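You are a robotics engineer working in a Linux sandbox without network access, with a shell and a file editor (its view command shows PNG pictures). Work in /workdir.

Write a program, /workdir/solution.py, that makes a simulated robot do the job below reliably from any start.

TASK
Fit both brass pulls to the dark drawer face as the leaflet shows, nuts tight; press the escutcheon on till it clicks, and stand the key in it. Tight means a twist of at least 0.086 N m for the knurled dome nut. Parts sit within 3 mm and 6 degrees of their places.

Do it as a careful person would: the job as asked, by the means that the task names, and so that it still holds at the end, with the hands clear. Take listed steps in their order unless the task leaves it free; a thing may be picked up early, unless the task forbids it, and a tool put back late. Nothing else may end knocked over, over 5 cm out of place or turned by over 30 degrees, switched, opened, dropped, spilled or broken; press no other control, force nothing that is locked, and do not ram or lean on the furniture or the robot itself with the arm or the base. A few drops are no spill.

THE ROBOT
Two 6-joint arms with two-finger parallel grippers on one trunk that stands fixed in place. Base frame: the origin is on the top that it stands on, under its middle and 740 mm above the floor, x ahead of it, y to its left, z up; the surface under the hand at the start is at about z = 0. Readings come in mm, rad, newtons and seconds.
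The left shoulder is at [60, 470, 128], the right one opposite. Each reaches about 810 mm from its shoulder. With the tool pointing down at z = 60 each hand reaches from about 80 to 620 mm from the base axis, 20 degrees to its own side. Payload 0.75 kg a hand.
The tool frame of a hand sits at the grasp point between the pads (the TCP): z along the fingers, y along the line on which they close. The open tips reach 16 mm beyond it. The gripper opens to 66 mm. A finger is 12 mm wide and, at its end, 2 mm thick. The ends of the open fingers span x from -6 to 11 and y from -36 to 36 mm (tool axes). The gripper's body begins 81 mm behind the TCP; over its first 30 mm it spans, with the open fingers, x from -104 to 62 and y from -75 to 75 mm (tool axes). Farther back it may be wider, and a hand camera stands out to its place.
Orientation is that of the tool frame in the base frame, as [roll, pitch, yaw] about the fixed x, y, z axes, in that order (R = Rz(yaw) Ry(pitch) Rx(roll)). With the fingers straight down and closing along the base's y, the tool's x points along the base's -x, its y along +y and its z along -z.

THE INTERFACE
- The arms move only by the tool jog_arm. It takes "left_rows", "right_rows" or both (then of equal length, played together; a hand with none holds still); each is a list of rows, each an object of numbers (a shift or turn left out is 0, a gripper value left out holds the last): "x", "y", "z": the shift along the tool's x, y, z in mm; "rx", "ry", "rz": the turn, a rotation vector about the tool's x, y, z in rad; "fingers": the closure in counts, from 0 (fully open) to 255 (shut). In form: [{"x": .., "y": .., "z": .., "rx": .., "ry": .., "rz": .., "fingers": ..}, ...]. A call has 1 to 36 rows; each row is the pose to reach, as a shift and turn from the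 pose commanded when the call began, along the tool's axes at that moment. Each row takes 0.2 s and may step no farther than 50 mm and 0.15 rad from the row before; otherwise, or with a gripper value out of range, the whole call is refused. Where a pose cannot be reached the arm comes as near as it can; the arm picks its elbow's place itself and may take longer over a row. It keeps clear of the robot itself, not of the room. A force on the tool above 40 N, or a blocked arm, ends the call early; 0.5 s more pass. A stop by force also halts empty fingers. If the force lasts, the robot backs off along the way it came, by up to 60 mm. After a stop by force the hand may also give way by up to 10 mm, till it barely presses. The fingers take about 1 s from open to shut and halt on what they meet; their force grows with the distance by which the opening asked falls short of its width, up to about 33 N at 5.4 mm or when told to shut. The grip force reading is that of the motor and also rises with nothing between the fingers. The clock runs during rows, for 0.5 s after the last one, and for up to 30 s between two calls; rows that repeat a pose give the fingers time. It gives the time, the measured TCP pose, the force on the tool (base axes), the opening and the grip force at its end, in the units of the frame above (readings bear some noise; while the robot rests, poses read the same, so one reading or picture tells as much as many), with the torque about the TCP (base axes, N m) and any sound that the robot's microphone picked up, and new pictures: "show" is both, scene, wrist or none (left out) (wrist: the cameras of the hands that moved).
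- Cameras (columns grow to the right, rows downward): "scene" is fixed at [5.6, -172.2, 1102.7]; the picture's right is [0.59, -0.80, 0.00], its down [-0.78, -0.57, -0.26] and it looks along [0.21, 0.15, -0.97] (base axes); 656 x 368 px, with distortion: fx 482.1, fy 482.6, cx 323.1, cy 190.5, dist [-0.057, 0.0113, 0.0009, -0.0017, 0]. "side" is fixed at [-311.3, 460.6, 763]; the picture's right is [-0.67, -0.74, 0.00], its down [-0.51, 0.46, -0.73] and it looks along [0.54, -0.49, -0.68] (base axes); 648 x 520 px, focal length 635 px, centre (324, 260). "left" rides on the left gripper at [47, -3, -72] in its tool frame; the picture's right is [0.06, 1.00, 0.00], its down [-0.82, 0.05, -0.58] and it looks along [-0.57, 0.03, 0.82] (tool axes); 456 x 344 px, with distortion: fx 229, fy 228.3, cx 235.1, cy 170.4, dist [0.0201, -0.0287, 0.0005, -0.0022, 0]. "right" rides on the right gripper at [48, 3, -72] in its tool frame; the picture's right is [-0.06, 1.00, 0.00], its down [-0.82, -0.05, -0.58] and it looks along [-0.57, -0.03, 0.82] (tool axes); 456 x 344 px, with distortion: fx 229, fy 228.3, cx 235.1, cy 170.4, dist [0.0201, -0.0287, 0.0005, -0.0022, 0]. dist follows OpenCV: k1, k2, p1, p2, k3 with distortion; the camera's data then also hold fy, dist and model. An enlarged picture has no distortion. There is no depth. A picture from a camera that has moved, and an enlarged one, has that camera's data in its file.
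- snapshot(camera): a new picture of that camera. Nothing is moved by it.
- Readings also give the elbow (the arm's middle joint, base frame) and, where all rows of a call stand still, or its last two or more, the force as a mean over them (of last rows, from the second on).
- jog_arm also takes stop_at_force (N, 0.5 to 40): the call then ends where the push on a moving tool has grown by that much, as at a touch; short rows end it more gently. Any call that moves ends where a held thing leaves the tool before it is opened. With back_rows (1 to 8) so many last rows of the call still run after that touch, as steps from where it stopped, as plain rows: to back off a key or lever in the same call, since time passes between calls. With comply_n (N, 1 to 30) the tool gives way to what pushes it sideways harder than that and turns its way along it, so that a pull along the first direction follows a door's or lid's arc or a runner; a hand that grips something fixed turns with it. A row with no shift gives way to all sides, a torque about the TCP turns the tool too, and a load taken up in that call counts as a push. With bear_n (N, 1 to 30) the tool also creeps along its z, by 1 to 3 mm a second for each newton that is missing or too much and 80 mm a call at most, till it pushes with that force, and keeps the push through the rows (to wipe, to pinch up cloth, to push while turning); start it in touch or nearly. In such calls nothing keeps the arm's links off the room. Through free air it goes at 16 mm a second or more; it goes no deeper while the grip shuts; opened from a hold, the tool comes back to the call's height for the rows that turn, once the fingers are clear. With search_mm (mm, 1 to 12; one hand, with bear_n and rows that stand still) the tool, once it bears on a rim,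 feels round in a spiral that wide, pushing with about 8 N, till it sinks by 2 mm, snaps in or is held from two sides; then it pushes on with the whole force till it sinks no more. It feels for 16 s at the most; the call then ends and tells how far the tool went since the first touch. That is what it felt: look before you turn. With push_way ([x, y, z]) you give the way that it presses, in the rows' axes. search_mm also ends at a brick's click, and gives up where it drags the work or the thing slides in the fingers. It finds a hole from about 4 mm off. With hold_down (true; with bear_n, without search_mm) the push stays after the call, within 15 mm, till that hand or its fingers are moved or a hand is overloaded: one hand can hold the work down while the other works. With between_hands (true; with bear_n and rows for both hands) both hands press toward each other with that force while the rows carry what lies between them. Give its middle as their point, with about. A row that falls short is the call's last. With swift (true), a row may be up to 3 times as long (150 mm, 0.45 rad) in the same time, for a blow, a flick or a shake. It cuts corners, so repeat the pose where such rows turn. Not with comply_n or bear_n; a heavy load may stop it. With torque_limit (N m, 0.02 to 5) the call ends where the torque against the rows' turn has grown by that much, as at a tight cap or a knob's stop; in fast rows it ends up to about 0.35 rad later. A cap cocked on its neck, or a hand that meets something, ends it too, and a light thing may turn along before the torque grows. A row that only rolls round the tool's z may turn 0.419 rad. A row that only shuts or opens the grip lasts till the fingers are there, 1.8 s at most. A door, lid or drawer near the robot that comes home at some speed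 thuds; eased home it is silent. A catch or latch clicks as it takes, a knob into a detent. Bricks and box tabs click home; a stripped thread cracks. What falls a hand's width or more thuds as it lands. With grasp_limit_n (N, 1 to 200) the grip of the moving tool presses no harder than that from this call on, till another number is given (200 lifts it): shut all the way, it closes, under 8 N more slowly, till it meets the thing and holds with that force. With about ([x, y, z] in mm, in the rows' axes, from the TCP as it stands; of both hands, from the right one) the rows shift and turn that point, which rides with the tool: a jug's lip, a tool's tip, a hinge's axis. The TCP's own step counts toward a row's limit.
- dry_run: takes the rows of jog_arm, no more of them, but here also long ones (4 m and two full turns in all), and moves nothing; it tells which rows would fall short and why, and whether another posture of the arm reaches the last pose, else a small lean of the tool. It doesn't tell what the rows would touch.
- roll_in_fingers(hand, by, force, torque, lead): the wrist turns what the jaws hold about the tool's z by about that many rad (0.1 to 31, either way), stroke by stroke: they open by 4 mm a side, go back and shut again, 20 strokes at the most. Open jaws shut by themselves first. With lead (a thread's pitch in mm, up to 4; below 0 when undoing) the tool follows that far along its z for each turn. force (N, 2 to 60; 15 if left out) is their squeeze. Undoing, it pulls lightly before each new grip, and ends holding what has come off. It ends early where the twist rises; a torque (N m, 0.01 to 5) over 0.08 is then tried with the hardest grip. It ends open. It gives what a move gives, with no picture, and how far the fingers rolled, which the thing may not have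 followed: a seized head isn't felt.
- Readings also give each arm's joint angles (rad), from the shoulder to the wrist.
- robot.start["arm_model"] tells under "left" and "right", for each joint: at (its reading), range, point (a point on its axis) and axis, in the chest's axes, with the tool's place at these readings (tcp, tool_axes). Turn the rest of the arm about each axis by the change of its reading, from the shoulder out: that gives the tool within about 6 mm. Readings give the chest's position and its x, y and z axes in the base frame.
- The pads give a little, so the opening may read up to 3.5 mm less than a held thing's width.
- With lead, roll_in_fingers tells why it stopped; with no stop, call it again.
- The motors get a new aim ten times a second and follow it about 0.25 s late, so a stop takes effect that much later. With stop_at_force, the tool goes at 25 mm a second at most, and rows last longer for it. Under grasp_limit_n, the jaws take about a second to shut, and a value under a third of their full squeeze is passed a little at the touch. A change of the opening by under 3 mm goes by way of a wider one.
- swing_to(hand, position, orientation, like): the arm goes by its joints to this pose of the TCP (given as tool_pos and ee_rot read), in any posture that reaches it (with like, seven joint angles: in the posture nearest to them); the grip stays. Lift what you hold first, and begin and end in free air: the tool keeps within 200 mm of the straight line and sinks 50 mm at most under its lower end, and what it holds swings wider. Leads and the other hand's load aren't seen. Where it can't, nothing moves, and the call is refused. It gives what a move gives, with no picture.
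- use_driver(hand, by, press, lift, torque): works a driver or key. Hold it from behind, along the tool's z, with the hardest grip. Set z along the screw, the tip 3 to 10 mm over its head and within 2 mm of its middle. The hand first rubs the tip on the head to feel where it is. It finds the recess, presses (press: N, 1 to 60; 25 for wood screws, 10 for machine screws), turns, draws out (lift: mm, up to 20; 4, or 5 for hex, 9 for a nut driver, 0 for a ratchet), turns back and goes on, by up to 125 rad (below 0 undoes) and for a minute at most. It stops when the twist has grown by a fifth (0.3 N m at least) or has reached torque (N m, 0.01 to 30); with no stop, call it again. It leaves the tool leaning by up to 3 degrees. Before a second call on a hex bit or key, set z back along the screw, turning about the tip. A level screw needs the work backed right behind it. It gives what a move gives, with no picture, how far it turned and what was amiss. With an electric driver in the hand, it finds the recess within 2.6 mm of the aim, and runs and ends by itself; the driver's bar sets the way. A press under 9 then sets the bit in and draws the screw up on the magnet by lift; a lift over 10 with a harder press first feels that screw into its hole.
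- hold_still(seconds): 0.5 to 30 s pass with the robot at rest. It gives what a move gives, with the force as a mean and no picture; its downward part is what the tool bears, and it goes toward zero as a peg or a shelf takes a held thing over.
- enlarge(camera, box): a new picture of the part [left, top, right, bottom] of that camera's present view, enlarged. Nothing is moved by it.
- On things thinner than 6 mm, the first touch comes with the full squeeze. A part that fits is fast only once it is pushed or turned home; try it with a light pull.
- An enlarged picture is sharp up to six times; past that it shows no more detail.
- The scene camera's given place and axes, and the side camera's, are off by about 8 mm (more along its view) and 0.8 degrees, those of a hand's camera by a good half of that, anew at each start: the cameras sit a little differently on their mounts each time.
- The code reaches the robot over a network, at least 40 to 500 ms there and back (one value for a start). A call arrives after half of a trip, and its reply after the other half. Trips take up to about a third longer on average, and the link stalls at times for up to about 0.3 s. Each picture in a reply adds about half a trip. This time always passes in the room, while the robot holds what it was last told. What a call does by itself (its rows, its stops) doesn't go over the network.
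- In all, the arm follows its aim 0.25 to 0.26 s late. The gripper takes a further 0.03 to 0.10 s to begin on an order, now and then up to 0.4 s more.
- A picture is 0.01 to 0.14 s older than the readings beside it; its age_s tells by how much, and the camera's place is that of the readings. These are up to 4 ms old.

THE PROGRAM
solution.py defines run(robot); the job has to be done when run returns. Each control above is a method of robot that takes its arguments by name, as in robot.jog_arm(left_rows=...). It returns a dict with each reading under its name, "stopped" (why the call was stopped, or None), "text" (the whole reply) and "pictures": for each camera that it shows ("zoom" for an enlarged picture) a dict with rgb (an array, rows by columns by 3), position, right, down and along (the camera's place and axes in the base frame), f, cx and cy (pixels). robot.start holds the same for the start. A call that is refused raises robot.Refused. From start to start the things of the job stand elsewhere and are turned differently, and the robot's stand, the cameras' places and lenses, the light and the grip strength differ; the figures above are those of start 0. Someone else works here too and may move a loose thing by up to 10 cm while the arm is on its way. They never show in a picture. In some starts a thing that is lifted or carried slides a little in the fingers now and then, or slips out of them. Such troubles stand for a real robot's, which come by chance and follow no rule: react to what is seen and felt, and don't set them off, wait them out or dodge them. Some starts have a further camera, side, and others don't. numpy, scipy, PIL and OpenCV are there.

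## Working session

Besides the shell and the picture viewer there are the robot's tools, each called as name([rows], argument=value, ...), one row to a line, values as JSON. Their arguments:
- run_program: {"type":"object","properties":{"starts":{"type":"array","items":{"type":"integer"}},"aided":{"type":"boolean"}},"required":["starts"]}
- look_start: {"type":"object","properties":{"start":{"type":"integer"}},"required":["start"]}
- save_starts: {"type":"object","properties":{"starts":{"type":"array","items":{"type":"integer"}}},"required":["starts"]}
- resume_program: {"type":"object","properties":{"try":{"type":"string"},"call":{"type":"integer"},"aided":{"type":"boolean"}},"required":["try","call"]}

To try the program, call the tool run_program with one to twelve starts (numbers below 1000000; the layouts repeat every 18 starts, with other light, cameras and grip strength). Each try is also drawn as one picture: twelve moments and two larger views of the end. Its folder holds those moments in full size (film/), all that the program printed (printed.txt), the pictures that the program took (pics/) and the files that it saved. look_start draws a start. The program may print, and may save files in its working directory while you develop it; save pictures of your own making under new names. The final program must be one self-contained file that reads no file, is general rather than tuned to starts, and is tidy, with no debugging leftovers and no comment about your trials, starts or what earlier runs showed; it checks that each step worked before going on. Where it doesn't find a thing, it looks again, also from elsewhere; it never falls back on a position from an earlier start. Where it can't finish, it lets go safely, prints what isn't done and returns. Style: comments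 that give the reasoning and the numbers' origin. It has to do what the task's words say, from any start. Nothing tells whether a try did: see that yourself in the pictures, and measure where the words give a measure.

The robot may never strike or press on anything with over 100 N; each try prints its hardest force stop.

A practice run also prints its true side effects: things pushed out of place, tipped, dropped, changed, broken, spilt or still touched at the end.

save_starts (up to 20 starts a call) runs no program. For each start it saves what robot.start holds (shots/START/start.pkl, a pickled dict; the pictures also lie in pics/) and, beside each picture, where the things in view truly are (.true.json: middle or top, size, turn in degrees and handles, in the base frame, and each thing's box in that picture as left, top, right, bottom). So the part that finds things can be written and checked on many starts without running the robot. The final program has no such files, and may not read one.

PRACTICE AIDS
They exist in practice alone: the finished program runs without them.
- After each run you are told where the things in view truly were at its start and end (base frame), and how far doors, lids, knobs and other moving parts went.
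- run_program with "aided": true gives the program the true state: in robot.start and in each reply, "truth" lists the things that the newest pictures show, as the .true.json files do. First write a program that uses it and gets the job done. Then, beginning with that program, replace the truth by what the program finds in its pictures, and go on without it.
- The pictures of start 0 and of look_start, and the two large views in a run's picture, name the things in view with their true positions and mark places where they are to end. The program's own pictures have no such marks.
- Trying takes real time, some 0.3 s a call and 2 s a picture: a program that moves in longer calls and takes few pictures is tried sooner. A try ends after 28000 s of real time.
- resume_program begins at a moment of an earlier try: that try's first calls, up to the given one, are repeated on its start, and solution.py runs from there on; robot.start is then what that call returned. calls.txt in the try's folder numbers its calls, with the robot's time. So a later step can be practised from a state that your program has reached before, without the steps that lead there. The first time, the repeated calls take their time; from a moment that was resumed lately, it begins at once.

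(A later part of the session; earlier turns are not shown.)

```bash
cd /workdir && cat src/50_arm.py
```

```text
# ---------------------------------------------------------------- the arm

# Link lengths from the robot's arm model; the upper arm is cranked by CRANK rad.
UPPER_ARM, FOREARM, HAND, CRANK = 305.9, 300.0, 199.8, 0.1959
# The model's joint ranges less 0.05 rad for offsets and lag, with the elbow up and short
# of straight, and the wrist bent downward. Joints are counted alike on both arms.
LOWEST = np.array([-3.0, -1.76, 0.5, -3.0, 0.15, -3.0])
HIGHEST = np.array([3.0, 1.17, 3.05, 3.0, 2.15, 3.0])
TIPS = 16.0             # the fingertips' z in the tool frame
WIDEST = 66.0


def forward(q):
    """The tool's pose as seen from the shoulder."""
    plane = turn(UP * q[0])
    upper, fore = q[1] + CRANK, q[1] + q[2]
    wrist = plane @ (UPPER_ARM * np.sin(upper) + FOREARM * np.sin(fore), 0,
                     UPPER_ARM * np.cos(upper) + FOREARM * np.cos(fore))
    axes = plane @ turn(Y_AXIS * fore) @ turn(UP * q[3]) @ turn(Y_AXIS * q[4]) @ turn(UP * q[5])
    return Pose(axes, wrist + HAND * axes[:, 2])


def backward(pose):
    """The joints for such a pose; if it is too far, the arm points at it, all but straight."""
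    wrist = pose.p - HAND * pose.R[:, 2]
    bend = np.arccos(np.clip((wrist @ wrist - UPPER_ARM ** 2 - FOREARM ** 2)
                             / (2 * UPPER_ARM * FOREARM), -1, np.cos(0.13)))
    upper = (np.arctan2(length(wrist[:2]), wrist[2])
             - np.arctan2(FOREARM * np.sin(bend), UPPER_ARM + FOREARM * np.cos(bend)))
    waist = np.arctan2(wrist[1], wrist[0])
    rest = (turn(UP * waist) @ turn(Y_AXIS * (upper + bend))).T @ pose.R
    return np.array([waist, upper - CRANK, bend + CRANK, np.arctan2(rest[1, 2], rest[0, 2]),
                     np.arccos(np.clip(rest[2, 2], -1, 1)), np.arctan2(rest[2, 1], -rest[2, 0])])


def lag(q, way):
    """By how much the soft joints rest beyond their command, when last moved that way.

    Weight makes shoulder and elbow sag, and friction holds every joint back; the
    figures are in rad, fitted to where the arm comes to rest in many postures."""
    shoulder = 0.016 * np.sin(q[1] + CRANK) + 0.010 * np.sin(q[1] + q[2])
    return (np.array([0, shoulder, 0.011 * np.sin(q[1] + q[2]), 0, 0, 0])
            - way * np.array([0.0045, 0.0025 + 0.56 * abs(shoulder), 0.009, 0.002, 0.002, 0.006]))


def given_camera(picture):
    return Pose(orthonormal(np.c_[picture["right"], picture["down"], picture["along"]]), picture["position"])


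def finger_rim(gap, side, height=30.0):
    """A finger's outline as the hand's camera sees it, in the tool frame.

    It runs down the inner far edge, along the 10 mm tip and up the outer near
    edge; the slopes were fitted to enlarged pictures of the fingers."""
    y = gap / 2
    return np.array([(-1.8 - 0.355 * height, y + 0.096 * height, TIPS - height),
                     (-1.8, y, TIPS), (8.2, y, TIPS), (8.2, y + 1.5, TIPS),
                     (8.2 + 0.187 * height, y + 1.5 + 0.47 * height, TIPS - height)]) * (1, side, 1)


class Arm:
    """One arm: where it truly is, and how to get it to a pose in spite of its soft joints."""

    def __init__(self, robot, name):
        self.robot, self.name = robot, name
        start = robot.start
        self.shoulder = np.add(start["chest position"], start["arm_model"][name]["point"][1])
        self.side = np.sign(self.shoulder[1])
        self.offsets = np.zeros(6)          # true joint angles less those read
        self.base = Pose(p=self.shoulder)   # where the shoulder truly is
        self.learned = np.zeros((2, 6))     # further lag, moving backward and forward
        self.bias = np.zeros(3)             # of the position reading, against the pictures' data
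        self.balance = np.ones(3)           # gains that undo the camera's colour cast
        self.heard = ""                     # the sounds since they were last cleared
        self.load = np.zeros((0, 3))        # points of what it holds, in the tool frame
        self.read(start)
        self.aim = self.q - lag(self.q, 0)  # the joints' command
        # Where the readings put the camera on the hand (the place is their mean over
        # many turns of the wrist), and where it truly sits.
        picture = start["pictures"][name]
        self.given_mount = Pose(self.tool.R.T @ given_camera(picture).R, (47.5, -2.85 * self.side, -71.7))
        self.mount = self.given_mount
        self.whole = View(picture, None)    # for its lens

    # -- where it is

    def read(self, reply):
        """The pose reads finer than the joints do, so the joints are taken from it."""
        self.reply = reply
        axes = Rotation.from_euler("xyz", reply[self.name + "_ee_rot"]).as_matrix()
        self.q = backward(Pose(axes, reply[self.name + "_tool_pos"] + self.bias - self.shoulder))
        self.gap = reply[self.name + "_finger_gap"]
        self.twist = reply[self.name + "_torque"][2]
        self.heard += " ".join(line for line in reply["text"].splitlines() if line.startswith("heard"))

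    def tool_at(self, q):
        return self.base @ forward(q + self.offsets)

    @property
    def tool(self):
        return self.tool_at(self.q)

    def solve(self, pose):
        q = backward(self.base.inverse() @ pose) - self.offsets
        q[5] = wrap(q[5])
        return q

    def over(self, pose, point):
        """How much higher a point (tool axes) is than the pose would have it."""
        return float(self.tool(point)[2] - pose(point)[2])

    def reaches(self, pose):
        q = self.solve(pose)
        return bool(np.all((q > LOWEST) & (q < HIGHEST)))

    # -- what it sees

    def look(self, point=None, size=0.0):
        """A picture from the hand; given a point, enlarged to about size mm round it."""
        if point is None:
            picture = self.robot.snapshot(camera=self.name)["pictures"][self.name]
        else:
            local = self.tool.inverse()(point)
            half = self.whole.lens[0, 0] * size / length(local - self.mount.p) / 2
            half = np.clip(half / self.whole.size[1], 1 / 12, 1 / 2) * self.whole.size
            centre = np.clip(self.whole.pixels(local, self.mount), half, self.whole.size - half)
            box = np.r_[centre - half, centre + half].tolist()
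            picture = self.robot.enlarge(camera=self.name, box=box)["pictures"]["zoom"]
        # The picture's own data are later and steadier than the last reading.
        tool = given_camera(picture) @ self.given_mount.inverse()
        self.bias += 0.25 * np.clip(tool.p - self.reply[self.name + "_tool_pos"] - self.bias, -1, 1)
        self.q = backward(tool.moved(-self.shoulder))
        view = View(picture, self.tool @ self.mount, self.q, self.balance)
        self.hide_fingers(view, self.gap)
        return view

    def hide_fingers(self, view, gap):
        """Marks the pixels behind the fingers and their carriages."""
        mask = np.zeros(view.hidden.shape, np.uint8)
        for side in (-1, 1):
            rim = np.r_[finger_rim(gap, side, 75)[:-1], finger_rim(gap, side, 46)[-1:]]
            rim = np.r_[rim, rim[[-1, 0]] + (0, 90 * side, 0)]
            rim = np.concatenate([np.linspace(a, b, 8) for a, b in zip(rim, np.roll(rim, -1, 0))])
            cv2.fillPoly(mask, [np.int32(np.rint(view.pixels(rim, self.mount)))], 1)
        view.hidden = grown(mask, 1 + view.zoom)

    # -- how it moves

    def order(self, control, **arguments):
        try:
            self.read(control(**arguments))
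        except self.robot.Refused as refusal:
            raise Trouble(f"the {self.name} arm refused a move: {refusal}") from refusal

    def jog(self, rows, aim, **options):
        """Plays rows that end at the joint command aim. Tells whether a torque limit ended them."""
        self.order(self.robot.jog_arm, **{self.name + "_rows": rows}, **options)
        stopped = self.reply["stopped"]
        # After a stop the robot holds the measured pose, making up for the sag itself.
        self.aim = self.q - lag(self.q, 0) if stopped else aim
        if stopped and not ("torque_limit" in options and "torque" in stopped):
            raise Trouble(f"the {self.name} arm stopped: {stopped}")
        return bool(stopped)

    def row(self, aim):
        """A joint command as a row, which counts from the pose commanded before."""
        step = forward(self.aim).inverse() @ forward(aim)
        return dict(zip(("x", "y", "z", "rx", "ry", "rz"), np.r_[step.p, turn_of(step.R)].tolist()))

    def send(self, aims, **fingers):
        """Plays joint commands, in as few calls as will hold them."""
        while len(aims):
            rows = []
            for aim in aims[:36]:
                rows.append(self.row(aim) | fingers)
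                if length([rows[-1][axis] for axis in ("rx", "ry", "rz")]) > 2.9:
                    break       # beyond half a turn the vector flips
            self.jog(rows, aims[len(rows) - 1])
            aims = aims[len(rows):]

    def is_allowed(self, pose):
        """Whether the robot lets the hand go there. It keeps it up to 200 mm from its own foot."""
        out = (pose.p - self.shoulder) * (1, 1, 0)
        if length(out) > 215:
            return True
        # The dry run keeps quiet about a pose that is missed by up to 4 mm.
        q = self.solve(pose.moved(-4 * unit(out)))
        rows = [self.row(aim) for aim in np.linspace(self.aim, q - lag(q, 0), 5)[1:]]
        short = self.robot.dry_run(**{self.name + "_rows": rows}).get(self.name + " hand would fall short", "")
        return str(len(rows)) not in short.split("(")[0]

    def roll(self, angle, step=0.4, **options):
        """Turns the last joint alone; positive is clockwise with the fingers down."""
        rows = [{"rz": float(a)} for a in np.linspace(0, angle, int(np.ceil(abs(angle) / step)) + 1)[1:]]
        return self.jog(rows + rows[-1:], self.aim + angle * np.eye(6)[5], **options)

    def aim_for(self, q, way):
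        """The command that brings the joints to q, each moving its way (-1, 0 or 1)."""
        return q - lag(q, way) - ((1 - way) * self.learned[0] + (1 + way) * self.learned[1]) / 2

    def follow(self, path, rest=2, learn=False):
        """Moves through joint angles; a joint that need not move is left unloaded.

        The arm needs about a second to come to rest, so rest rows repeat the end.
        With learn, what it then still lacks is added to later commands."""
        aims, before = [self.aim], self.q
        for q in path:
            way = np.sign(q - before) * (np.abs(q - before) > 0.0004)
            aim = self.aim_for(q, way)
            step = forward(aims[-1]).inverse() @ forward(aim)
            # A row may go 50 mm and 0.15 rad.
            parts = int(max(length(step.p) / 46, length(turn_of(step.R)) / 0.14,
                            np.abs(aim - aims[-1]).max() / 0.2)) + 1
            aims.extend(np.linspace(aims[-1], aim, parts + 1)[1:])
            before = q
        self.send(aims[1:] + aims[-1:] * rest)
        if learn:
            self.learned += 0.5 * np.clip(self.q - before, -0.008, 0.008) * (way == [[-1], [1]])
            self.learned = np.clip(self.learned, -0.015, 0.015)

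    def line(self, start, pose, step=36.0):
        """Joint angles from joints start to the pose, eased at both ends.

        The tool keeps evenly to its height and to its distance from the shoulder, so
        it neither dips on the way nor cuts in close to the arm's own foot."""
        end = np.clip(self.solve(pose), LOWEST, HIGHEST)
        ends = [self.tool_at(q).p - self.shoulder for q in (start, end)]
        first, last = (np.array([length(p[:2]), np.arctan2(p[1], p[0]), p[2]]) for p in ends)
        turns = np.abs(end - start)
        rows = max(length(ends[1] - ends[0]) / step,
                   (turns[0] + turns[3:].max()) / 0.13 if turns[3:].max() > 0.3 else 0)
        speeds = np.minimum(np.arange(1, int(rows) + 2 + (rows > 1)), 2.0)
        speeds = np.minimum(speeds, speeds[::-1])
        path = []
        for part in np.cumsum(speeds) / speeds.sum():
            # Turning as the joints would keeps the wrist's roll within its range.
            even = start + (end - start) * part
            radius, heading, height = first + (last - first) * part
            place = self.shoulder + (radius * np.cos(heading), radius * np.sin(heading), height)
            q = self.solve(Pose(self.tool_at(even).R, place))
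            path.append(np.clip(even + wrap(q - even), LOWEST, HIGHEST))
        return path

    def path_through(self, poses, step=36.0):
        path = [self.q]
        for pose in poses:
            path += self.line(path[-1], pose, step)
        return path[1:]

    def move(self, *poses, step=36.0, rest=2):
        self.follow(self.path_through(poses, step), rest)

    def anchor(self):
        """Makes the command known exactly, by giving one afresh. Only in free air."""
        aim = self.aim_for(self.q, np.zeros(6))
        pose = forward(aim).moved(self.shoulder)
        self.order(self.robot.swing_to, hand=self.name, like=list(self.reply[self.name + "_joint angles"]),
                   position=pose.p.tolist(), orientation=Rotation.from_matrix(pose.R).as_euler("xyz").tolist())
        self.aim = aim

    def levers(self, q, point):
        """How a point that rides with the tool moves with each of the three big joints."""
        here = self.tool_at(q)(point)
        return np.array([(self.tool_at(q + 1e-4 * e)(point) - here) / 1e-4 for e in np.eye(6)[:3]]).T

    def lifted(self, q, point, height):
        """The joints q with the shoulder alone turned so that a point rises by that height."""
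        q, wanted = q.copy(), self.tool_at(q)(point)[2] + height
        for _ in range(2):
            q[1] += (wanted - self.tool_at(q)(point)[2]) / self.levers(q, point)[2, 1]
        return q

    def poised(self, pose, point, height):
        """The pose from which the shoulder alone lowers a point by that height to the given pose."""
        return self.tool_at(self.lifted(self.solve(pose), point, height))

    def pinned(self, pose, point, slack):
        """Joints that put a point (tool axes) where the pose has it.

        The wrist joints stick and then jump by 0.008 rad, or 1.6 mm at the fingers. Those
        within slack (rad) stay as they are, and the big joints make up for them."""
        q = self.solve(pose)
        q[3:] = np.where(np.abs(q - self.q)[3:] < slack, self.q[3:], q[3:])
        for _ in range(2):
            q[:3] += np.linalg.solve(self.levers(q, point), pose(point) - self.tool_at(q)(point))
        return q

    def settle(self, pose, point, above, within=0.5):
        """Holds a point above where the pose has it, so that the shoulder alone, in
        lowering it, takes it there to within so many mm.

        The joints move in jerks, so each try lands afresh, about a millimetre off.
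        What counts as near enough therefore grows from try to try."""
        window = np.clip(0.6 * above, 1.5, 2.5)
        for allowed in within + 0.08 * np.arange(16):
            goal = self.lifted(self.pinned(pose, point, 0.024 * allowed), point, above)
            height = self.over(pose, point)
            miss = length(self.tool_at(self.lifted(self.q, point, -height))(point) - pose(point))
            if miss < allowed and abs(height - above) < window and np.all(goal[3:] == self.q[3:]):
                return
            # A joint that is good enough is left alone.
            levers = self.levers(goal, point)
            sideways = np.linalg.norm(levers[:2] - np.outer(levers[:2, 1], levers[2]) / levers[2, 1], axis=0)
            for joint in (0, 2):
                if abs(goal - self.q)[joint] * sideways[joint] < 0.65 * allowed:
                    goal[joint] = self.q[joint]
            if abs((goal - self.q)[1] * levers[2, 1]) < window - 0.8 and abs(height - above) < window:
                goal[1] = self.q[1]
            self.follow([goal], rest=3, learn=True)
        raise Trouble(f"the {self.name} arm does not come to rest where it should")

    def sink(self, depth, point, further=False):
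        """Lowers a point by the shoulder alone. What it meets holds it back at little force.

        Going further, the other joints keep their commands, as each new one shakes them."""
        path = np.linspace(self.q, self.lifted(self.q, point, -depth), 2 + int(abs(depth) / 3))[1:]
        if further:
            shoulder = np.eye(6)[1]
            aims = [np.where(shoulder, self.aim_for(q, shoulder * np.sign(depth)), self.aim) for q in path]
            self.send(aims + aims[-1:] * 2)
        else:
            self.follow(path)

    def lower(self, pose, point, push=0.0):
        """Sinks a point to the pose and push mm beyond, unless something holds it up.
        Gives the height that it has left.

        At 450 mm from the shoulder the arm yields about 1 mm to the newton, and less by
        the square nearer in. It goes by stages, none of which can press with over 15 N."""
        stage = np.clip(15 * (self.levers(self.q, point)[2, 1] / 450) ** 2, 3, 20)
        further = False
        while True:
            height = self.over(pose, point)
            depth = min(height + push, stage)
            self.sink(depth, point, further)
            if depth < stage or height - self.over(pose, point) < 0.4 * depth:
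                return self.over(pose, point)
            further = True

    def relax(self):
        """Takes off the push that the soft joints keep up against what the tool touches."""
        self.follow([self.q], rest=0)

    def grip(self, gap):
        """Opens or shuts the fingers to about that gap; the counts are from trials in air."""
        counts = np.interp(gap, (0, 9.9, 21.9, 34.8, 50.7, WIDEST), (255, 215, 170, 120, 60, 0))
        self.send([self.aim] * 2, fingers=int(counts))
```

```bash
cd /workdir && cat src/70_plans.py src/80_job.py
```

```text
# ---------------------------------------------------------------- choosing grips

class Hold:
    """How a kind of part is held, and how it goes to its seat. All in mm.

    tips: where the middle of the fingertips goes, in the part's axes. The pads close
    along the part's y, and on flat parts reach a little below the underside.
    across: that point's x in the tool frame; the pads' middle is at 3.2, but a nut
    has to sit on the wrist's axis.
    opening, release: the gaps for taking it and for letting go.
    shut: the range of gaps that read with it held, which is its width less the pads' give.
    entry: how far above its seat it first meets the studs, lugs, pins or keyhole.
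    spare: how much higher the tips may stop and still have a firm hold.
    others: further grips for a flat part whose usual one is barred, as (x, y, heading)."""

    def __init__(self, tips, across, opening, release, shut, entry, spare, others=()):
        self.tips, self.point = np.array(tips, float), np.array([across, 0, TIPS])
        self.opening, self.release, self.shut, self.entry = opening, release, shut, entry
        self.spare, self.others = spare, others

    def holds(self, gap):
        return self.shut[0] < gap < self.shut[1]


HOLDS = {PLATE: Hold((0, 2, -2), 3.2, 64, 60, (23, 53), 21, 2.6,
                     [(-21.5, 2.3, 0), (21.5, 2.3, 0), (-43, 1.4, 0), (43, 1.4, 0)]),
         BAIL: Hold((0, -38, -3.3), 3.2, 21, 18, (1, 9.5), 4, 3.2,
                    [(-17.5, -38, 0), (17.5, -38, 0), (-31, -24.5, np.pi / 2), (31, -24.5, np.pi / 2)]),
         COLLAR: Hold((0, 0, 5), 2.2, 34, 28, (9.5, 18.5), 19, 4),
         NUT: Hold((0, 0, 0.7), 0.0, 32, 24, (11, 15), 6.5, 4),
         ESCUTCHEON: Hold((0, 1.4, -1.2), 3.2, 58, 52, (34, 50), 5.5, 2, [(0, 0, np.pi / 2)]),
         KEY: Hold((0, 0, BOW_MIDDLE), 3.2, 44, 40, (21, 28), 19.6, 5)}

# The hand tips this far about its closing line before its body comes near the bench.
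TILTS = (-0.62, -0.55, -0.45, -0.25, 0.0, 0.25, 0.5, 0.62, 0.7, 0.77)
# With a plate that hangs from it by one end, the hand is high enough to tip much farther.
OVERTURNING = (1.35, 1.5)
# Where the round parts' widest band is, and how far from upright parts still fall upright:
# collar and nut would tip over at 27 and 51 degrees, going by their base and centre of mass.
WAIST = {COLLAR: 8.9, NUT: 5.0}
RIGHTS_ITSELF = {COLLAR: 0.26, NUT: 0.45, PLATE: 1.2, BAIL: 0.5, ESCUTCHEON: 0.5}
NUT_SWING = 2.7         # the wrist rolls this far to either side of its middle


def placed(axes, point, place):
    """The pose with these axes that has its point at the place."""
    return Pose(axes, place - axes @ point)


def lowest_tip(tool, gap):
    return tool(finger_points(gap, [0]))[:, 2].min()


def between_pads(kind, held):
    """y and z of what lies between the pads, of a part that has this pose in the tool frame."""
    x, y, z = held(kind.shape.cloud).T
    between = (np.abs(x - 3.2) < 6) & (np.abs(y) < HOLDS[kind].opening / 2)
    return y[between], z[between]


def opening_for(kind, held):
    """The gap for taking a part so. A plate is narrower toward its ends."""
    needed = 2 * np.abs(between_pads(kind, held)[0]).max(initial=0) + 13
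    return min(HOLDS[kind].opening, needed if kind is PLATE else np.inf)


def bite(kind, held):
    """How far both pads reach down past the places where they meet the part."""
    y, z = between_pads(kind, held)
    return TIPS - max(z[y > y.max() - 0.3].min(), z[y < y.min() + 0.3].min()) if len(y) else 0.0


def sunk(kind, pose, tool):
    """How far the open fingertips would be in the bench, tray or drawer face under a part."""
    lowest = kind.lowest(pose)
    floor = max(height for height in (0, TRAY_HEIGHT, FACE_HEIGHT) if height < max(lowest, 0) + 3)
    return (lowest if lowest < floor + 3 else floor) - lowest_tip(tool, opening_for(kind, tool.inverse() @ pose))


def square_grips(kind, pose):
    """The (cost, tool pose) of every hold in which a part that lies so can be fitted."""
    hold = HOLDS[kind]
    if kind is KEY:
        # Across the bow, with the tips 6 mm past its middle, so that the camera has the
        # key's whole outline. Tipping the hand adds to the reach.
        return [(4 * abs(tilt), placed(pose.R @ hand_axes(yaw, tilt), hold.point - 6 * UP, pose(hold.tips)))
                for yaw in (0, np.pi) for tilt in (0, -0.2, -0.35, -0.45, -0.55, -0.65)]
    if not kind.round:
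        return [(0, placed(pose.R @ hand_axes(yaw, 0), hold.point, pose(hold.tips)))
                for yaw in (0, np.pi) if pose.tilt < 1]
    return [(0, placed(hand_axes(yaw, 0), hold.point, pose(hold.tips))) for yaw in AROUND if pose.tilt < 0.2]


def tipped_grips(kind, pose):
    """The same for holds that only serve to move a part on the bench.

    The hand tips about its closing line: to lean away from the mast or the leaflet,
    or to turn over a part that is not upright. Where there is no room for that, the
    fingers take the part at another place or heading, or the hand leans a little
    along its closing line."""
    hold = HOLDS[kind]
    if kind is KEY:
        return []
    if not kind.round:
        found, pose = [], pose @ OVER if pose.tilt > 2 else pose
        tips = [(tilt, 0) for tilt in TILTS[:7]] + [(0, lean) for lean in (-0.2, -0.13, 0.13, 0.2)]
        # A part that leans is taken with the hand more level than it, so that the upper
        # finger is sure to reach it. A sheet's lower edge is then squeezed toward the
        # fingertip, so for sheets it is by 3 degrees only.
        shares = [0] if pose.tilt < 0.12 else [0, 0.5, 1] if kind is BAIL else [0.05 / pose.tilt]
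        for (x, y, heading), yaw, (tilt, lean), share in product(
                [(*hold.tips[:2], 0), *hold.others], (0, np.pi), tips, shares):
            axes = (turn(share * turn_of(aligning(pose.R[:, 2], UP))) @ pose.R
                    @ hand_axes(yaw + heading, tilt) @ turn(X_AXIS * lean))
            tool = placed(axes, (3.2 + 3 * np.sign(tilt), 0, TIPS), pose((x, y, hold.tips[2])))
            found.append((3 * abs(tilt) + (6 + 60 * pose.tilt) * abs(lean) + (x / 25) ** 2 + 0.3 * share,
                          tool.raised(-abs(axes[:, 1] @ pose.R[:, 2]) * hold.shut[1] / 2)))
        return found
    heading = angle_about(UP, X_AXIS, pose.R[:, 2])
    if 0.2 < pose.tilt < 2.9:
        turns = [(0, heading + yaw, tilt) for yaw in (0, np.pi) for tilt in TILTS]
        turns += [(5, heading + yaw, 0) for yaw in np.radians([-135, -90, -45, 45, 90, 135])]
    else:
        turns = [(0, yaw, tilt) for yaw in AROUND for tilt in TILTS]
    found = []
    for cost, yaw, tilt in turns:
        tool = placed(hand_axes(yaw, tilt), (3.2, 0, TIPS - 4), pose(UP * WAIST[kind]))
        found.append((cost + 3 * abs(tilt), tool.raised(max(kind.lowest(pose) + 1 - lowest_tip(tool, 0), 0))))
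    return found


def is_square(held):
    """Whether a part's top faces the palm, going by its pose in the tool frame."""
    return angle_between(held.R[:, 2], -UP) < 0.2


def clutter(thing, tool):
    """How unlike the ground round the part it looks where the fingertips would land."""
    landing = tool(finger_points(HOLDS[thing.kind].opening, [0]))
    around = thing.place + np.c_[ring(0, 0, thing.radius), np.zeros(24)]
    costs = [0.0]
    for view in thing.views:
        colours = np.stack([view.warm, view.yellow], -1)
        (usual, _), (found, plain) = (view.sample(colours, view.pixels(p)) for p in (around, landing))
        costs += list(np.abs(found - np.median(usual, axis=0)).sum(1)[plain])
    return 6 * float(np.mean(costs))


def ways_to_take(room, arms, thing, grips):
    """The (cost, arm, tool pose) of those grips that an arm can get."""
    kind, hold, ways = thing.kind, HOLDS[thing.kind], []
    for cost, tool in grips(kind, thing.pose):
        if kind is not KEY:             # which would be in its own way
            tool = tool.raised(max(sunk(kind, thing.pose, tool), 0))
            cost += room.finger_squeeze(tool, (hold.opening, hold.shut[0])) + clutter(thing, tool)
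        if kind in FLAT:
            depth = bite(kind, tool.inverse() @ thing.pose)
            cost += np.inf if depth < 0.8 else 4 * max(1.6 - depth, 0)
        if cost < np.inf and not room.spurns(tool):
            ways += [(cost + room.squeeze(arm, tool, 20), arm, tool) for arm in arms]
    return [way for way in ways if way[0] < np.inf]


def seating(arm, kind, held, seat):
    """The tool's pose that has the part, held so in the tool frame, on its seat."""
    if not kind.round:
        return seat @ held.inverse()
    heading = angle_about(UP, X_AXIS, seat.p - arm.shoulder)
    return placed(hand_axes(heading + NUT_SWING * (kind is NUT), 0), held.p, seat.p)


def direct_plan(room, thing, ways, seats):
    """The best (cost, arm, tool pose, seat) that takes a part straight to a seat, or None."""
    kind, plans = thing.kind, []
    for (cost, arm, tool), seat in product(ways, seats):
        there = seating(arm, kind, tool.inverse() @ thing.pose, seat)
        cost += room.squeeze(arm, there, HOLDS[kind].entry + 10) + length(seat.p - thing.place) / 50
        plans.append((cost, arm, tool, seat))
    return min((plan for plan in plans if plan[0] < np.inf), key=lambda plan: plan[0], default=None)


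def fallen(kind, pose):
    """How a part comes to lie when let go on the bench, or None if that is uncertain."""
    tilt = 0.0 if pose.tilt < RIGHTS_ITSELF[kind] else np.pi / 2 if kind.round else np.pi
    if tilt and abs(pose.tilt - tilt) > 0.26:
        return None
    axis = pose.R[:, 2]
    wanted = unit(axis * (1, 1, 0)) * np.sin(tilt) + UP * np.cos(tilt)
    points = pose(kind.shape.cloud)
    edge = points[points[:, 2].argmin()]        # that it tips about
    lying = placed(aligning(axis, wanted) @ pose.R, pose.inverse()(edge), edge)
    return lying.raised(-kind.lowest(lying))


def setting_tilts(kind):
    return TILTS + OVERTURNING * (kind is PLATE)


def moves_left(room, arms, thing, seats):
    """About how many more times a part has to be set down before it can be fitted."""
    if thing.pose.tilt < 0.2:
        ways = ways_to_take(room, arms, thing, square_grips)
        plan = direct_plan(room, thing, ways, seats)
        # Nearer the line between the arms, the other one is likelier to take over.
        return plan[0] / 20 if plan else 1 + abs(thing.place[1]) / 1000 + 0.5 * (not ways)
    righting = [cost for cost, _, tool in ways_to_take(room, arms, thing, tipped_grips)
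                for tilt in (TILTS[0], setting_tilts(thing.kind)[-1])
                if angle_between(hand_axes(0, tilt) @ tool.R.T @ thing.pose.R[:, 2], UP) < RIGHTS_ITSELF[thing.kind]]
    return 2 + min(righting, default=20) / 20


def resting_plan(room, arms, kind, choices, seats):
    """The best (arm, choice's index, tool pose) for setting a part down on the bare bench.

    choices lists (cost, arm, the part's pose in the tool frame). This serves to pass a
    part to the other arm and to right one that lies on its side or its head. Places and
    turns are drawn at random, more of the places from where both arms reach."""
    roomy = np.min([np.hypot(room.x - arm.shoulder[0], room.y - arm.shoulder[1]) for arm in arms], axis=0) > 230
    spots = room.cells[roomy & (room.space > 20) & (room.x > 90) & (room.x < 560) & (np.abs(room.y) < 480)]
    odds = np.where((np.abs(spots[:, 1]) < 100) & (spots[:, 0] < 400), 8.0, 1.0)
    groups = {}         # by how the part comes to lie
    for (index, (cost, arm, held)), tilt in product(enumerate(choices), setting_tilts(kind)):
        pose = Pose(hand_axes(0, tilt)) @ held
        lying = fallen(kind, pose)
        if lying and not (tilt and is_square(held)):
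            cost += 6 * abs(lying.tilt - pose.tilt) + abs(tilt)
            groups.setdefault(round(lying.tilt), []).append((cost, index, tilt))
    cloud = thinned(kind.shape.cloud, 80)
    fingers = finger_points(HOLDS[kind].opening, (0, 12))
    for steps, group in sorted(groups.items()) if len(spots) else []:
        drawn, plans = [], []
        for spot in DICE.choice(spots, 4000, p=odds / odds.sum()):
            cost, index, tilt = group[DICE.integers(len(group))]
            _, arm, held = choices[index]
            tool = placed(hand_axes(DICE.uniform(-np.pi, np.pi), tilt), held(kind.middle), spot)
            points = tool(np.r_[held(cloud), fingers])
            tool, free = tool.raised(-points[:, 2].min()), room.at(room.space, points).min()
            if free > 8 and arm.reaches(tool) and room.at(room.space, fallen(kind, tool @ held)(cloud)).min() > 8:
                drawn.append((cost + 25 / min(free, 35), index, tool))
        for cost, index, tool in sorted(drawn, key=lambda item: item[0] + abs(item[2].p[1]) / 100):
            _, arm, held = choices[index]
            cost += room.squeeze(arm, tool, 20)
            if cost < np.inf:
                left = moves_left(room, arms, Thing.known(kind, fallen(kind, tool @ held)), seats)
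                plans.append((left + cost / 20, arm, index, tool))
                if len(plans) >= 250 or sum(plan[0] < steps + 0.9 for plan in plans) >= 20:
                    break
        if plans:
            return min(plans, key=lambda plan: plan[0])[1:]
    raise Trouble(f"there is no way to take the {kind.name} and set it down")


# ---------------------------------------------------------------- knowing the bench

# Poses for the survey, as for fanned(). Between them the two hands see the whole bench.
# They stay above anything on it, and the upper arm never leans back toward the wall.
SWEEP = [(15, 330, 240, 12), (8, 450, 235, 10), (40, 460, 235, 10), (68, 450, 225, 10),
         (58, 320, 240, 12), (75, 230, 260, 25), (96, 258, 255, 16), (0, 230, 260, 25)]
PARKED = (5, 300, 240, 10)
# Calibration views of the studs, as (wrist roll, tilt, distance). Most are close to the
# postures used in fitting; the tilted and far ones tell the joints' errors apart.
STUDIES = [(0, 0, 170), (0, 0.3, 230), (1.2, -0.25, 180), (1.2, 0, 170), (2.5, 0, 175), (1.6, 0.3, 260),
           (0, -0.3, 200), (-1.2, 0, 170), (-1.6, 0.3, 240), (-2.5, 0, 175)]


class Bench:
    """The two arms, the drawer face and the loose things, as far as they are known."""

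    def __init__(self, robot):
        self.arms = [Arm(robot, "left"), Arm(robot, "right")]
        self.room = Room(self.arms)
        self.face = None
        self.things = []
        self.fitted = []        # (kind, pose) of the parts on the drawer face

    def park(self, arm):
        if length(arm.tool.p - fanned(arm, *PARKED).p) > 30:
            self.room.go(arm, fanned(arm, *PARKED), rest=0)

    def use(self, arm):
        """Only one arm is ever over the middle of the bench."""
        for other in self.arms:
            if other is not arm:
                self.park(other)
        return arm

    def refurnish(self):
        self.room.furnish([(thing.place, thing.radius, thing.height) for thing in self.things])

    def sweep(self, arm, shift=0.0):
        """The survey's pictures from one hand, with the headings shifted by some degrees."""
        views = []
        self.use(arm).grip(WIDEST)
        for heading, *rest in SWEEP:
            pose = fanned(arm, heading + shift, *rest)
            if self.room.admits(arm, pose):
                self.room.go(arm, pose)
                views.append(arm.look())
        return views

    def study(self, arm):
        """Wide and enlarged pictures of the studs that the arm can work on."""
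        places = [self.face((x, 4, 10)) for x in (-105, 105)]
        places = [place for place in places if length((place - arm.shoulder)[:2]) < 610]
        views = []
        self.use(arm)
        for n, (roll, tilt, distance) in enumerate(STUDIES):
            for place in np.roll(places, n, axis=0):
                heading = angle_about(UP, X_AXIS, place - arm.shoulder)
                pose = sighting_pose(arm, place, heading + roll, tilt, distance)
                if self.room.admits(arm, pose):
                    self.room.go(arm, pose)
                    views += [arm.look(), arm.look(place, 130)]
                    break
        return views

    def learn(self):
        """Surveys the bench, and calibrates both arms against the drawer face."""
        for arm in self.arms:
            arm.anchor()
            self.park(arm)
        survey = {arm: self.sweep(arm) for arm in self.arms}
        fingers = {arm: fit_mount(arm, survey[arm]) for arm in self.arms}
        for arm in self.arms:
            balance_colours(arm, survey[arm])
        everything = sum(survey.values(), [])
        self.face, _ = calibrate(self.arms, survey, fingers, rough_face(everything), [None])
        self.room.chart(everything, self.face)
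        self.things = sightings(everything, self.room)
        self.refurnish()
        views = {arm: survey[arm] + self.study(arm) for arm in self.arms[::-1]}
        self.face, misfit = calibrate(self.arms, views, fingers, self.face, [None, 6, 4, 3, 2])
        if misfit > 1:
            raise Trouble("the pictures of the drawer face do not agree with one another")
        self.room.chart(everything, self.face)
        self.take_stock(everything)
        self.room.open |= self.room.board       # from now on, a part might fall there

    def fixed_brass(self):
        """Points on the studs, the escutcheon's pins and the parts that are fitted."""
        pins = [KEYHOLE + (x, 0, z) for x in (-16, 16) for z in (1, PIN_HEIGHT)]
        return np.concatenate([self.face(np.r_[pins, *(STUDS + UP * z for z in range(2, 22, 3))])]
                              + [pose(kind.shape.cloud) for kind, pose in self.fitted])

    def screened(self, view):
        """The view with that brass left out, as it would merge with a loose part's."""
        mask = np.zeros(view.hidden.shape, np.uint8)
        points = self.fixed_brass()
        for pixel, reach in zip(view.pixels(points), np.linalg.norm(points - view.camera.p, axis=1)):
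            cv2.circle(mask, np.int32(pixel).tolist(), int(3.8 * view.lens[0, 0] / reach) + 2, 1, -1)
        view.hidden = view.hidden | (mask > 0)
        return view

    def look(self, arm, point=None, size=0.0, metal="brass"):
        view = arm.look(point, size)
        return self.screened(view) if metal == "brass" else view

    def take_stock(self, views):
        self.things = sightings([self.screened(view) for view in views], self.room)
        self.refurnish()
        # Gloves and stains can pass for steel, and would be given the tall key's berth.
        for thing in sorted(self.things, key=lambda thing: -thing.size):
            if thing.metal == "steel" and thing in self.things:
                if any(other.kind is KEY for other in self.things):
                    self.things.remove(thing)
                else:
                    self.examine(thing)
        self.refurnish()

    def survey(self):
        """Looks the whole bench over again, from other places than before."""
        shift = DICE.uniform(-8, 8)
        self.take_stock([view for arm in self.arms for view in self.sweep(arm, shift)])

    def approach(self, thing, tilt):
        """Takes the nearest arm that can see the thing to one viewpoint; gives both."""
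        for arm in sorted(self.arms, key=lambda arm: length(arm.shoulder - thing.place)):
            poses = viewpoints(self.room, arm, thing.place, thing.size, tilt)
            if poses:
                if self.use(arm).gap < WIDEST - 3:
                    arm.grip(WIDEST)
                self.room.go(arm, poses[0])
                return arm, poses[1]
        raise Trouble("neither arm can get a view of it")

    def sighted(self, arm, thing):
        """The thing as the hand sees it now, or None. It may have been moved by 10 cm."""
        others = [other for other in self.things if other is not thing]
        near = [seen for seen in sightings([self.look(arm)], self.room)
                if seen.metal == thing.metal and length(seen.place - thing.place) < 130
                and not any(other.covers(seen) for other in others)]
        return min(near, key=lambda seen: length(seen.place - thing.place) - seen.size / 2, default=None)

    def examine(self, thing):
        """Finds out from close by what a thing is and how it lies; gives it, or None."""
        seen, part = thing, None
        for tilt in (0.25 if thing.metal == "steel" else 0.1, 0.4, -0.15):
            arm, second = self.approach(seen, tilt)
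            expected, seen = seen.place, self.sighted(arm, thing)
            if seen is None:
                if not thing.kind:
                    break
                seen = thing
            elif length(seen.place - expected) < 35:
                field = max(seen.size + 35, 70)
                views = [self.look(arm, seen.place, field)]
                self.room.go(arm, second)
                views.append(self.look(arm, seen.place, field))
                score, kind, pose = identify([kind for kind in HOLDS if seen.may_be(kind)],
                                             views, seen.place, self.face)
                if score > 0.7:
                    part = Thing.known(kind, oriented(kind, pose, views), views)
                    part.next = thing.next
                    break
        self.things = [other for other in self.things if other is not thing and not (part and part.covers(other))]
        self.things += [part] if part else []
        self.refurnish()
        return part

    def find(self, kind):
        """A loose part of that kind, with its pose known.

        The one farthest to the side comes first: those in the middle, which either arm
        can take, are best kept for the seats that are left over."""
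        for attempt in range(3):
            while True:
                likely = [thing for thing in self.things if thing.may_be(kind)]
                # A bail's thin wire may have shown in pieces only.
                likely = likely or [thing for thing in self.things if not thing.kind and thing.metal == kind.metal]
                if not likely:
                    break
                thing = max(likely, key=lambda thing: abs(thing.place[1]) + 1000 * thing.next)
                if thing.pose:
                    return thing
                self.examine(thing)
            if attempt < 2:
                self.survey()
        raise Missing(f"no {kind.name} is to be found")
```

```bash
cd /workdir && cat src/90_fitting.py
```

```text
# ---------------------------------------------------------------- fitting

KEY_DEPTH = 18.0         # of the keyhole
# Each kind's seats in the drawer face's axes, in the leaflet's order. The bail's wire
# lies on the plate, the collar's neck stands on the plate, and the nut on the collar.
SEATS = {PLATE: [(-105, 4, 0), (105, 4, 0)], BAIL: [(-105, 4, 4), (105, 4, 4)],
         COLLAR: STUDS + 2 * UP, NUT: STUDS + 14.5 * UP,
         ESCUTCHEON: [KEYHOLE], KEY: [KEYHOLE - KEY_DEPTH * UP]}
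# Where to aim next when a part stands on its stud, along the tool's x and y. The holes
# leave about a millimetre, and one picture tells the tool's x less well than its y.
NUDGES = [(0, 0), (0, 0), (1, 0), (-1, 0), (0, 1), (0, -1),
          (0, 0), (1, 1), (-1, -1), (1, -1), (-1, 1), (2, 0), (-2, 0)]
# The task asks for 0.086 N m. A stop on torque counts only what exceeds the wrist's friction.
TIGHT = 0.095


class Fitter(Bench):
    """Carries the parts to the drawer face and fits them."""

    def __init__(self, robot):
        super().__init__(robot)
        self.seats = {}         # by kind, those that are still to be filled
        self.carried = None     # (arm, kind, the part's pose in the tool frame)
        self.taken_at = None    # the tool's pose when it last took a part
        self.begun = None       # (arm, seat, the tool's pose there) while a part may be on its seat
        self.lost = False       # whether a part has gone to some unknown place

    # -- carrying

    def carry(self, arm, kind, held):
        self.carried = arm, kind, held
        arm.load = held(thinned(kind.shape.cloud, 40))

    def let_go(self, arm, gap):
        self.carried, arm.load = None, np.zeros((0, 3))
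        arm.relax()
        arm.grip(gap)

    def rise(self, arm):
        self.room.go(arm, self.room.perch(arm, arm.tool.raised(30)))

    def hover(self, arm, tool, gap):
        self.use(arm).grip(gap)
        self.room.go(arm, self.room.perch(arm, tool.raised(35)), rest=0)
        arm.anchor()

    def descend(self, arm, tool, point, push=0.0):
        """Brings the open fingers down to a pose; gives the height at which they stop short."""
        arm.move(arm.poised(tool, point, 14), step=15, rest=3)
        arm.settle(tool, point, 14, within=1.0)
        return arm.lower(tool, point, push)

    def pick(self, arm, thing, tool):
        """Takes a part with the planned grip."""
        kind, hold = thing.kind, HOLDS[thing.kind]
        planned, pose, thing.pose = tool.inverse() @ thing.pose, thing.pose, None
        failures = sum(length(other.p - tool.p) < kind.size for other in self.room.spurned)
        self.room.spurned.append(tool)      # unless it turns out well
        opening = opening_for(kind, planned)
        self.hover(arm, tool, opening)
        # A last look, in the very posture of the grip and with the hand that takes it.
        view = self.look(arm, thing.place, thing.size + 40)
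        pose = refined(kind, pose, [view], [4, 4, 0.7, 0.01, 0.01, 0.05], [5, 3, 1.5, 0.8])
        if agreement(kind, pose, [view]) < 0.6:
            self.room.spurned.pop()
            raise Trouble(f"the {kind.name} is not where it was seen")
        # Where the part lies on the ground, the fingertips are to press on that: enough to
        # stay on it, if the hand leans and its lower finger rises in closing its 6.5 mm.
        tool = pose @ planned.inverse()
        push = (2 + 6.5 * abs(tool.R[2, 1])) * (sunk(kind, pose, tool) > -1.5)
        short = self.descend(arm, tool, hold.point, push)
        if short > hold.spare and failures < 3:
            raise Trouble(f"the fingers land on something beside the {kind.name}")
        self.taken_at = arm.tool
        held = arm.tool.inverse() @ pose
        held.p[1] = planned.p[1]        # the pads centre it
        arm.grip(0)
        if not hold.holds(arm.gap):
            gap = arm.gap
            self.let_go(arm, opening)
            raise Trouble(f"the fingers shut to {gap} mm, which is not a {kind.name}")
        self.things.remove(thing)
        self.refurnish()
        self.carry(arm, kind, held)
        arm.move(arm.tool.raised(20), step=8, rest=0)
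        self.check_grip(arm, kind)
        self.room.spurned.pop()

    def check_grip(self, arm, kind):
        if not HOLDS[kind].holds(arm.gap):
            raise Trouble(f"the {kind.name} has slipped in the fingers")

    def put(self, tool):
        """Sets the carried part down on the bench; gives it as a loose thing."""
        arm, kind, held = self.carried
        hold = HOLDS[kind]
        self.room.go(arm, tool.raised(16), rest=0)
        self.check_grip(arm, kind)
        arm.move(tool.raised(7), step=5)
        arm.lower(tool, hold.point, 4)
        planned = tool @ held
        thing = Thing.known(kind, fallen(kind, planned).moved((arm.tool(held.p) - planned.p) * (1, 1, 0)))
        if not is_square(held):
            thing.pose = None           # it may roll or fall otherwise
        self.things.append(thing)
        self.refurnish()
        self.let_go(arm, hold.opening)
        self.rise(arm)
        return thing

    def showing(self, arm, kind, held, seat):
        """A pose near the seat at which the held part stands out from what lies below it."""
        there = seating(arm, kind, held, seat)
        if kind is KEY:     # over the strip of bare wood in front of the escutcheon
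            return there.moved(self.face.R @ (0, -40, KEY_DEPTH + 25) + 25 * there.R[:, 0] * (1, 1, 0))
        brass = np.concatenate([thinned(self.fixed_brass(), 1500)] + [thing.points[::4] for thing in self.things])
        options = []
        for shift in np.r_[[(0, 0)], ring(0, 0, 40, 8), ring(0, 0, 80, 8)]:
            pose = self.room.perch(arm, there.moved((*shift, 35)))
            camera = pose @ arm.mount
            miss = miss_of(kind.shape, pose @ held, camera, unit((brass - camera.p) @ camera.R))
            options.append((np.sum(np.abs(miss) < 7) / 5 + length(shift) / 40 + 30 * (not arm.reaches(pose)), pose))
        return min(options, key=lambda option: option[0])[1]

    def measure_held(self, arm, kind, held, seat):
        """How the part now sits in the fingers, as its pose in the tool frame."""
        self.room.go(arm, self.showing(arm, kind, held, seat))
        self.check_grip(arm, kind)
        view = self.look(arm, (arm.tool @ held)(kind.middle), 1.3 * kind.size + 10, kind.metal)
        score, pose = in_hand(kind, arm.tool @ held, view, arm.tool.R, HOLDS[kind].tips)
        if score < 0.6:
            raise Trouble(f"the {kind.name} has shifted in the fingers")
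        self.carry(arm, kind, arm.tool.inverse() @ pose)
        return self.carried[2]

    # -- putting on

    def thread(self, seat):
        """Starts the carried part on its studs or pins, or in its hole; gives the tool's pose when seated."""
        arm, kind, held = self.carried
        for nudge in NUDGES:
            afresh = nudge == (0, 0) or kind is KEY
            if afresh:
                held = self.measure_held(arm, kind, held, seat)
            tool = seating(arm, kind, held, seat)
            tool = tool.moved(tool.R @ (*nudge, 0) * (1, 1, 0))
            entry = tool.raised(HOLDS[kind].entry)
            if afresh:
                self.room.go(arm, arm.poised(entry, held.p, 10), rest=0)
            self.begun = arm, seat, tool
            arm.settle(entry, held.p, 4)
            self.check_grip(arm, kind)
            if self.goes_on(arm, kind, held, entry):
                return tool
            arm.sink(arm.over(entry, held.p) - 5.5, held.p)
        raise Trouble(f"the {kind.name} does not go on")

    def goes_on(self, arm, kind, held, entry):
        """Lowers the part past its entry, and tells whether it went.

        The command goes 7 mm below the first touch. If the part stands on something,
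        that makes a push of only some newtons, and the tool reads 1 to 3 mm lower."""
        arm.sink(arm.over(entry, held.p) + 7, held.p)
        if kind is NUT:
            return self.catches_thread(arm, held)
        if kind is BAIL or "snap" in arm.heard:     # a bail has only 4 mm to go; the picture will tell
            return True
        if arm.over(entry, held.p) > -3.5:
            return False
        if kind is ESCUTCHEON:
            return True
        arm.sink(5, held.p, further=True)
        return arm.over(entry, held.p) < -7.5

    def mount(self, seat):
        """Puts the carried part on its seat and lets go of it there."""
        arm, kind, _ = self.carried
        arm.heard = ""
        tool, held = self.thread(seat), self.carried[2]
        if kind is not NUT:
            # Fingertips that reach below the part land first, and it drops the rest of the way.
            tool = tool.raised(max(FACE_HEIGHT - lowest_tip(tool, 0), 0))
            self.begun = arm, seat, tool
            if HOLDS[kind].entry > 10:
                arm.move(tool.raised(3), step=5, rest=0)
            if arm.lower(tool, held.p, 6) > 4.5:
                raise Trouble(f"the {kind.name} sticks above its seat")
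        self.let_go(arm, HOLDS[kind].release)

    def secure(self, kind, anew=False):
        """Makes sure of the part that was left on its seat, and makes it fast if it takes that.

        With anew, trouble has come between, and the hand first has to go back there."""
        arm, seat, tool = self.begun
        hold = HOLDS[kind]
        if anew:
            self.hover(arm, tool, hold.release)
            if kind in (COLLAR, NUT, KEY):
                self.descend(arm, tool.raised(3 * (kind is NUT)), hold.point)
        if kind is NUT:
            there = self.screws_tight(arm, seat, anew)
        elif kind in (COLLAR, KEY):
            there = self.is_felt(arm, kind)
        else:
            there = self.is_seen(arm, kind, seat)
            if there and kind is ESCUTCHEON:
                self.press_home(arm, seat, tool.R)
        self.begun, self.lost = None, not there
        if not there:
            raise Trouble(f"the {kind.name} is not on its seat")
        self.seats[kind].remove(seat)
        self.fitted.append((kind, seat))
        self.rise(arm)

    def is_felt(self, arm, kind):
        """Metal on metal shows no outline, so the fingers feel whether it stayed when let go."""
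        arm.grip(0)
        gap = arm.gap
        self.let_go(arm, HOLDS[kind].release)
        return HOLDS[kind].holds(gap)

    def is_seen(self, arm, kind, seat):
        """Whether a flat part shows on its seat, to within 2.5 mm and 5 degrees."""
        self.rise(arm)
        arm.grip(WIDEST)
        view = self.look(arm, seat(kind.middle), kind.size + 30)
        pose = refined(kind, seat, [view], [3, 3, 0.1, 0.005, 0.005, 0.1], [4, 2, 1])
        return (agreement(kind, pose, [view]) > 0.55 and length(pose.p - seat.p) < 2.5
                and abs(wrap(pose.yaw - seat.yaw)) < np.radians(5))

    def press_home(self, arm, seat, axes):
        """Presses the escutcheon with both fingertips, between its pins, till it has clicked."""
        if "snap" in arm.heard:
            return
        point = HOLDS[ESCUTCHEON].point
        tool = placed(axes, point, seat((0, 0, 1.6)))
        arm.grip(14)
        self.descend(arm, tool, point)
        # The arm gives about 1 mm to the newton, so these are some 8 to 22 N.
        for depth in (8, 16, 22):
            if "snap" not in arm.heard:
                arm.sink(depth, point, further=True)
        arm.relax()
        if "snap" not in arm.heard:
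            raise Trouble("the escutcheon has not clicked")

    # -- the nuts

    def catches_thread(self, arm, held):
        """Gives the nut on its stud one stroke, and tries it with a light pull."""
        arm.roll(NUT_SWING - arm.q[5])
        height = arm.tool(held.p)[2]
        arm.sink(-6, held.p)
        if arm.tool(held.p)[2] - height < 2.5:
            return True
        arm.sink(-8, held.p)
        arm.roll(-NUT_SWING - arm.q[5])
        return False

    def screws_tight(self, arm, seat, warily):
        """Runs a nut down its stud and tightens it; tells whether it was there to the end.

        It sinks 4.5 mm in six turns. With the fingertips 3 mm above its seat, they have
        the knurl all the way and clear the collar. The strokes are quick till the twist
        first rises. A quick stroke ends late and swings back, so it is no proof."""
        hold = HOLDS[NUT]
        heading = angle_about(UP, X_AXIS, seat.p - arm.shoulder)
        tool = placed(hand_axes(heading + NUT_SWING, 0), hold.point, seat.p + 3 * UP)
        for _ in range(14):
            arm.sink(-3, hold.point)
            arm.roll(-NUT_SWING - arm.q[5])
            arm.settle(tool, hold.point, 0.3, within=0.6 if warily else 1.0)
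            arm.grip(0)
            there, tight = hold.holds(arm.gap), False
            if there and warily:
                tight = self.tightens(arm)
            elif there:
                warily = arm.roll(NUT_SWING - arm.q[5], 0.3, torque_limit=0.08)
            self.let_go(arm, hold.release)
            if tight or not there:
                return there
        raise Missing("a nut does not come tight")

    def tightens(self, arm):
        """Turns the nut slowly, for one stroke at most; tells whether it has come tight.

        The twist grows by 0.33 N m a radian. The pads hold 0.005 N m for each newton of
        their 23 to 33, and beyond that the hand rolls off round the nut, which then
        is tight as well."""
        start = arm.tool(HOLDS[NUT].point)
        while arm.aim[5] < 2.1:
            if arm.roll(0.6, 0.05, torque_limit=TIGHT):
                arm.roll(0.2, 0.05)
                return True
            if length(arm.tool(HOLDS[NUT].point) - start) > 2 and arm.twist > 0.15:
                return True
        return False

    # -- the whole job

    def prepare(self):
        self.learn()
        self.seats = {kind: [self.face.moved(self.face.R @ at) for at in places] for kind, places in SEATS.items()}

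    def advance(self, kind):
        """Takes one such part a step on: to its seat, or else to a better place on the bench."""
        if self.begun:
            return self.secure(kind, anew=True)
        if self.lost:
            self.survey()
            self.lost = False
        seat = self.seats[kind][0] if self.carried else self.fetch(kind)
        if seat:
            self.mount(seat)
            self.secure(kind)

    def ways(self, thing, grips):
        return [(cost, arm, tool) for cost, arm, tool in ways_to_take(self.room, self.arms, thing, grips)
                if arm.is_allowed(tool)]

    def fetch(self, kind):
        """Takes up a part and gives the seat that it is for; or only moves it, and gives None."""
        thing = self.find(kind)
        ways = self.ways(thing, square_grips)
        plan = direct_plan(self.room, thing, ways, self.seats[kind])
        if plan:
            _, arm, tool, seat = plan
            self.pick(arm, thing, tool)
            return seat
        ways = ways or self.ways(thing, tipped_grips)
        if not ways:
            self.room.spurned, thing.pose = [], None
            raise Trouble(f"there is no way to take the {kind.name}")
        choices = [(cost, arm, tool.inverse() @ thing.pose) for cost, arm, tool in ways]
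        arm, index, place = resting_plan(self.room, self.arms, kind, choices, self.seats[kind])
        self.pick(arm, thing, ways[index][2])
        self.put(place).next = True
        return None

    def free_hands(self):
        """After trouble: brings both hands into free air, and sets down what is carried.

        The key stays in the hand, since it would not stand on the bench."""
        if self.carried:
            arm, kind, held = self.carried
            hold = HOLDS[kind]
            threaded = (kind is NUT and self.begun and arm.q[5] > 1 - NUT_SWING
                        and arm.over(self.begun[2], held.p) < hold.entry)
            if threaded or not hold.holds(arm.gap):
                self.lost = not self.begun
                self.let_go(arm, hold.release)
            else:
                self.begun = None
        for arm in self.arms:
            if self.room.margins(arm, arm.q)[0] < 15:
                self.rise(arm)
            arm.anchor()
        if self.carried and self.carried[1] is not KEY:
            arm, kind, held = self.carried
            self.put(resting_plan(self.room, self.arms, kind, [(0, arm, held)], self.seats[kind])[2]).pose = None

    def persist(self, step, done, rounds):
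        """Repeats a step till it is done, freeing the hands after each trouble."""
        troubled = False
        for _ in range(rounds):
            try:
                if troubled:
                    self.free_hands()
                troubled = False
                step()
            except Missing:
                raise
            except Trouble as trouble:
                print(f"Trying again, as {trouble}.")
                troubled = True
            if done():
                return
        raise Missing("the same step has failed too often")

    def work(self):
        self.persist(self.prepare, lambda: self.seats, 3)
        for kind, seats in self.seats.items():
            self.persist(partial(self.advance, kind), lambda: not seats, 12 + 6 * len(seats))

    def withdraw(self):
        """Leaves both hands empty and clear of the work. A key still held goes back in its block."""
        self.free_hands()
        if self.carried:
            arm, _, held = self.carried
            self.room.go(arm, self.taken_at.raised(35))
            arm.settle(self.taken_at.raised(20), held.p, 4)
            arm.lower(self.taken_at, held.p)
            self.let_go(arm, HOLDS[KEY].release)
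        for arm in self.arms:
            self.park(arm)


def run(robot):
    fitter = Fitter(robot)
    for stage in (fitter.work, fitter.withdraw):
        try:
            stage()
        except Trouble as trouble:
            print(f"Giving up, as {trouble}.")
    for kind, places in SEATS.items():
        left = len(fitter.seats.get(kind, places))
        if left:
            print(f"Not done: {kind.name}, {left} of {len(places)}.")
```

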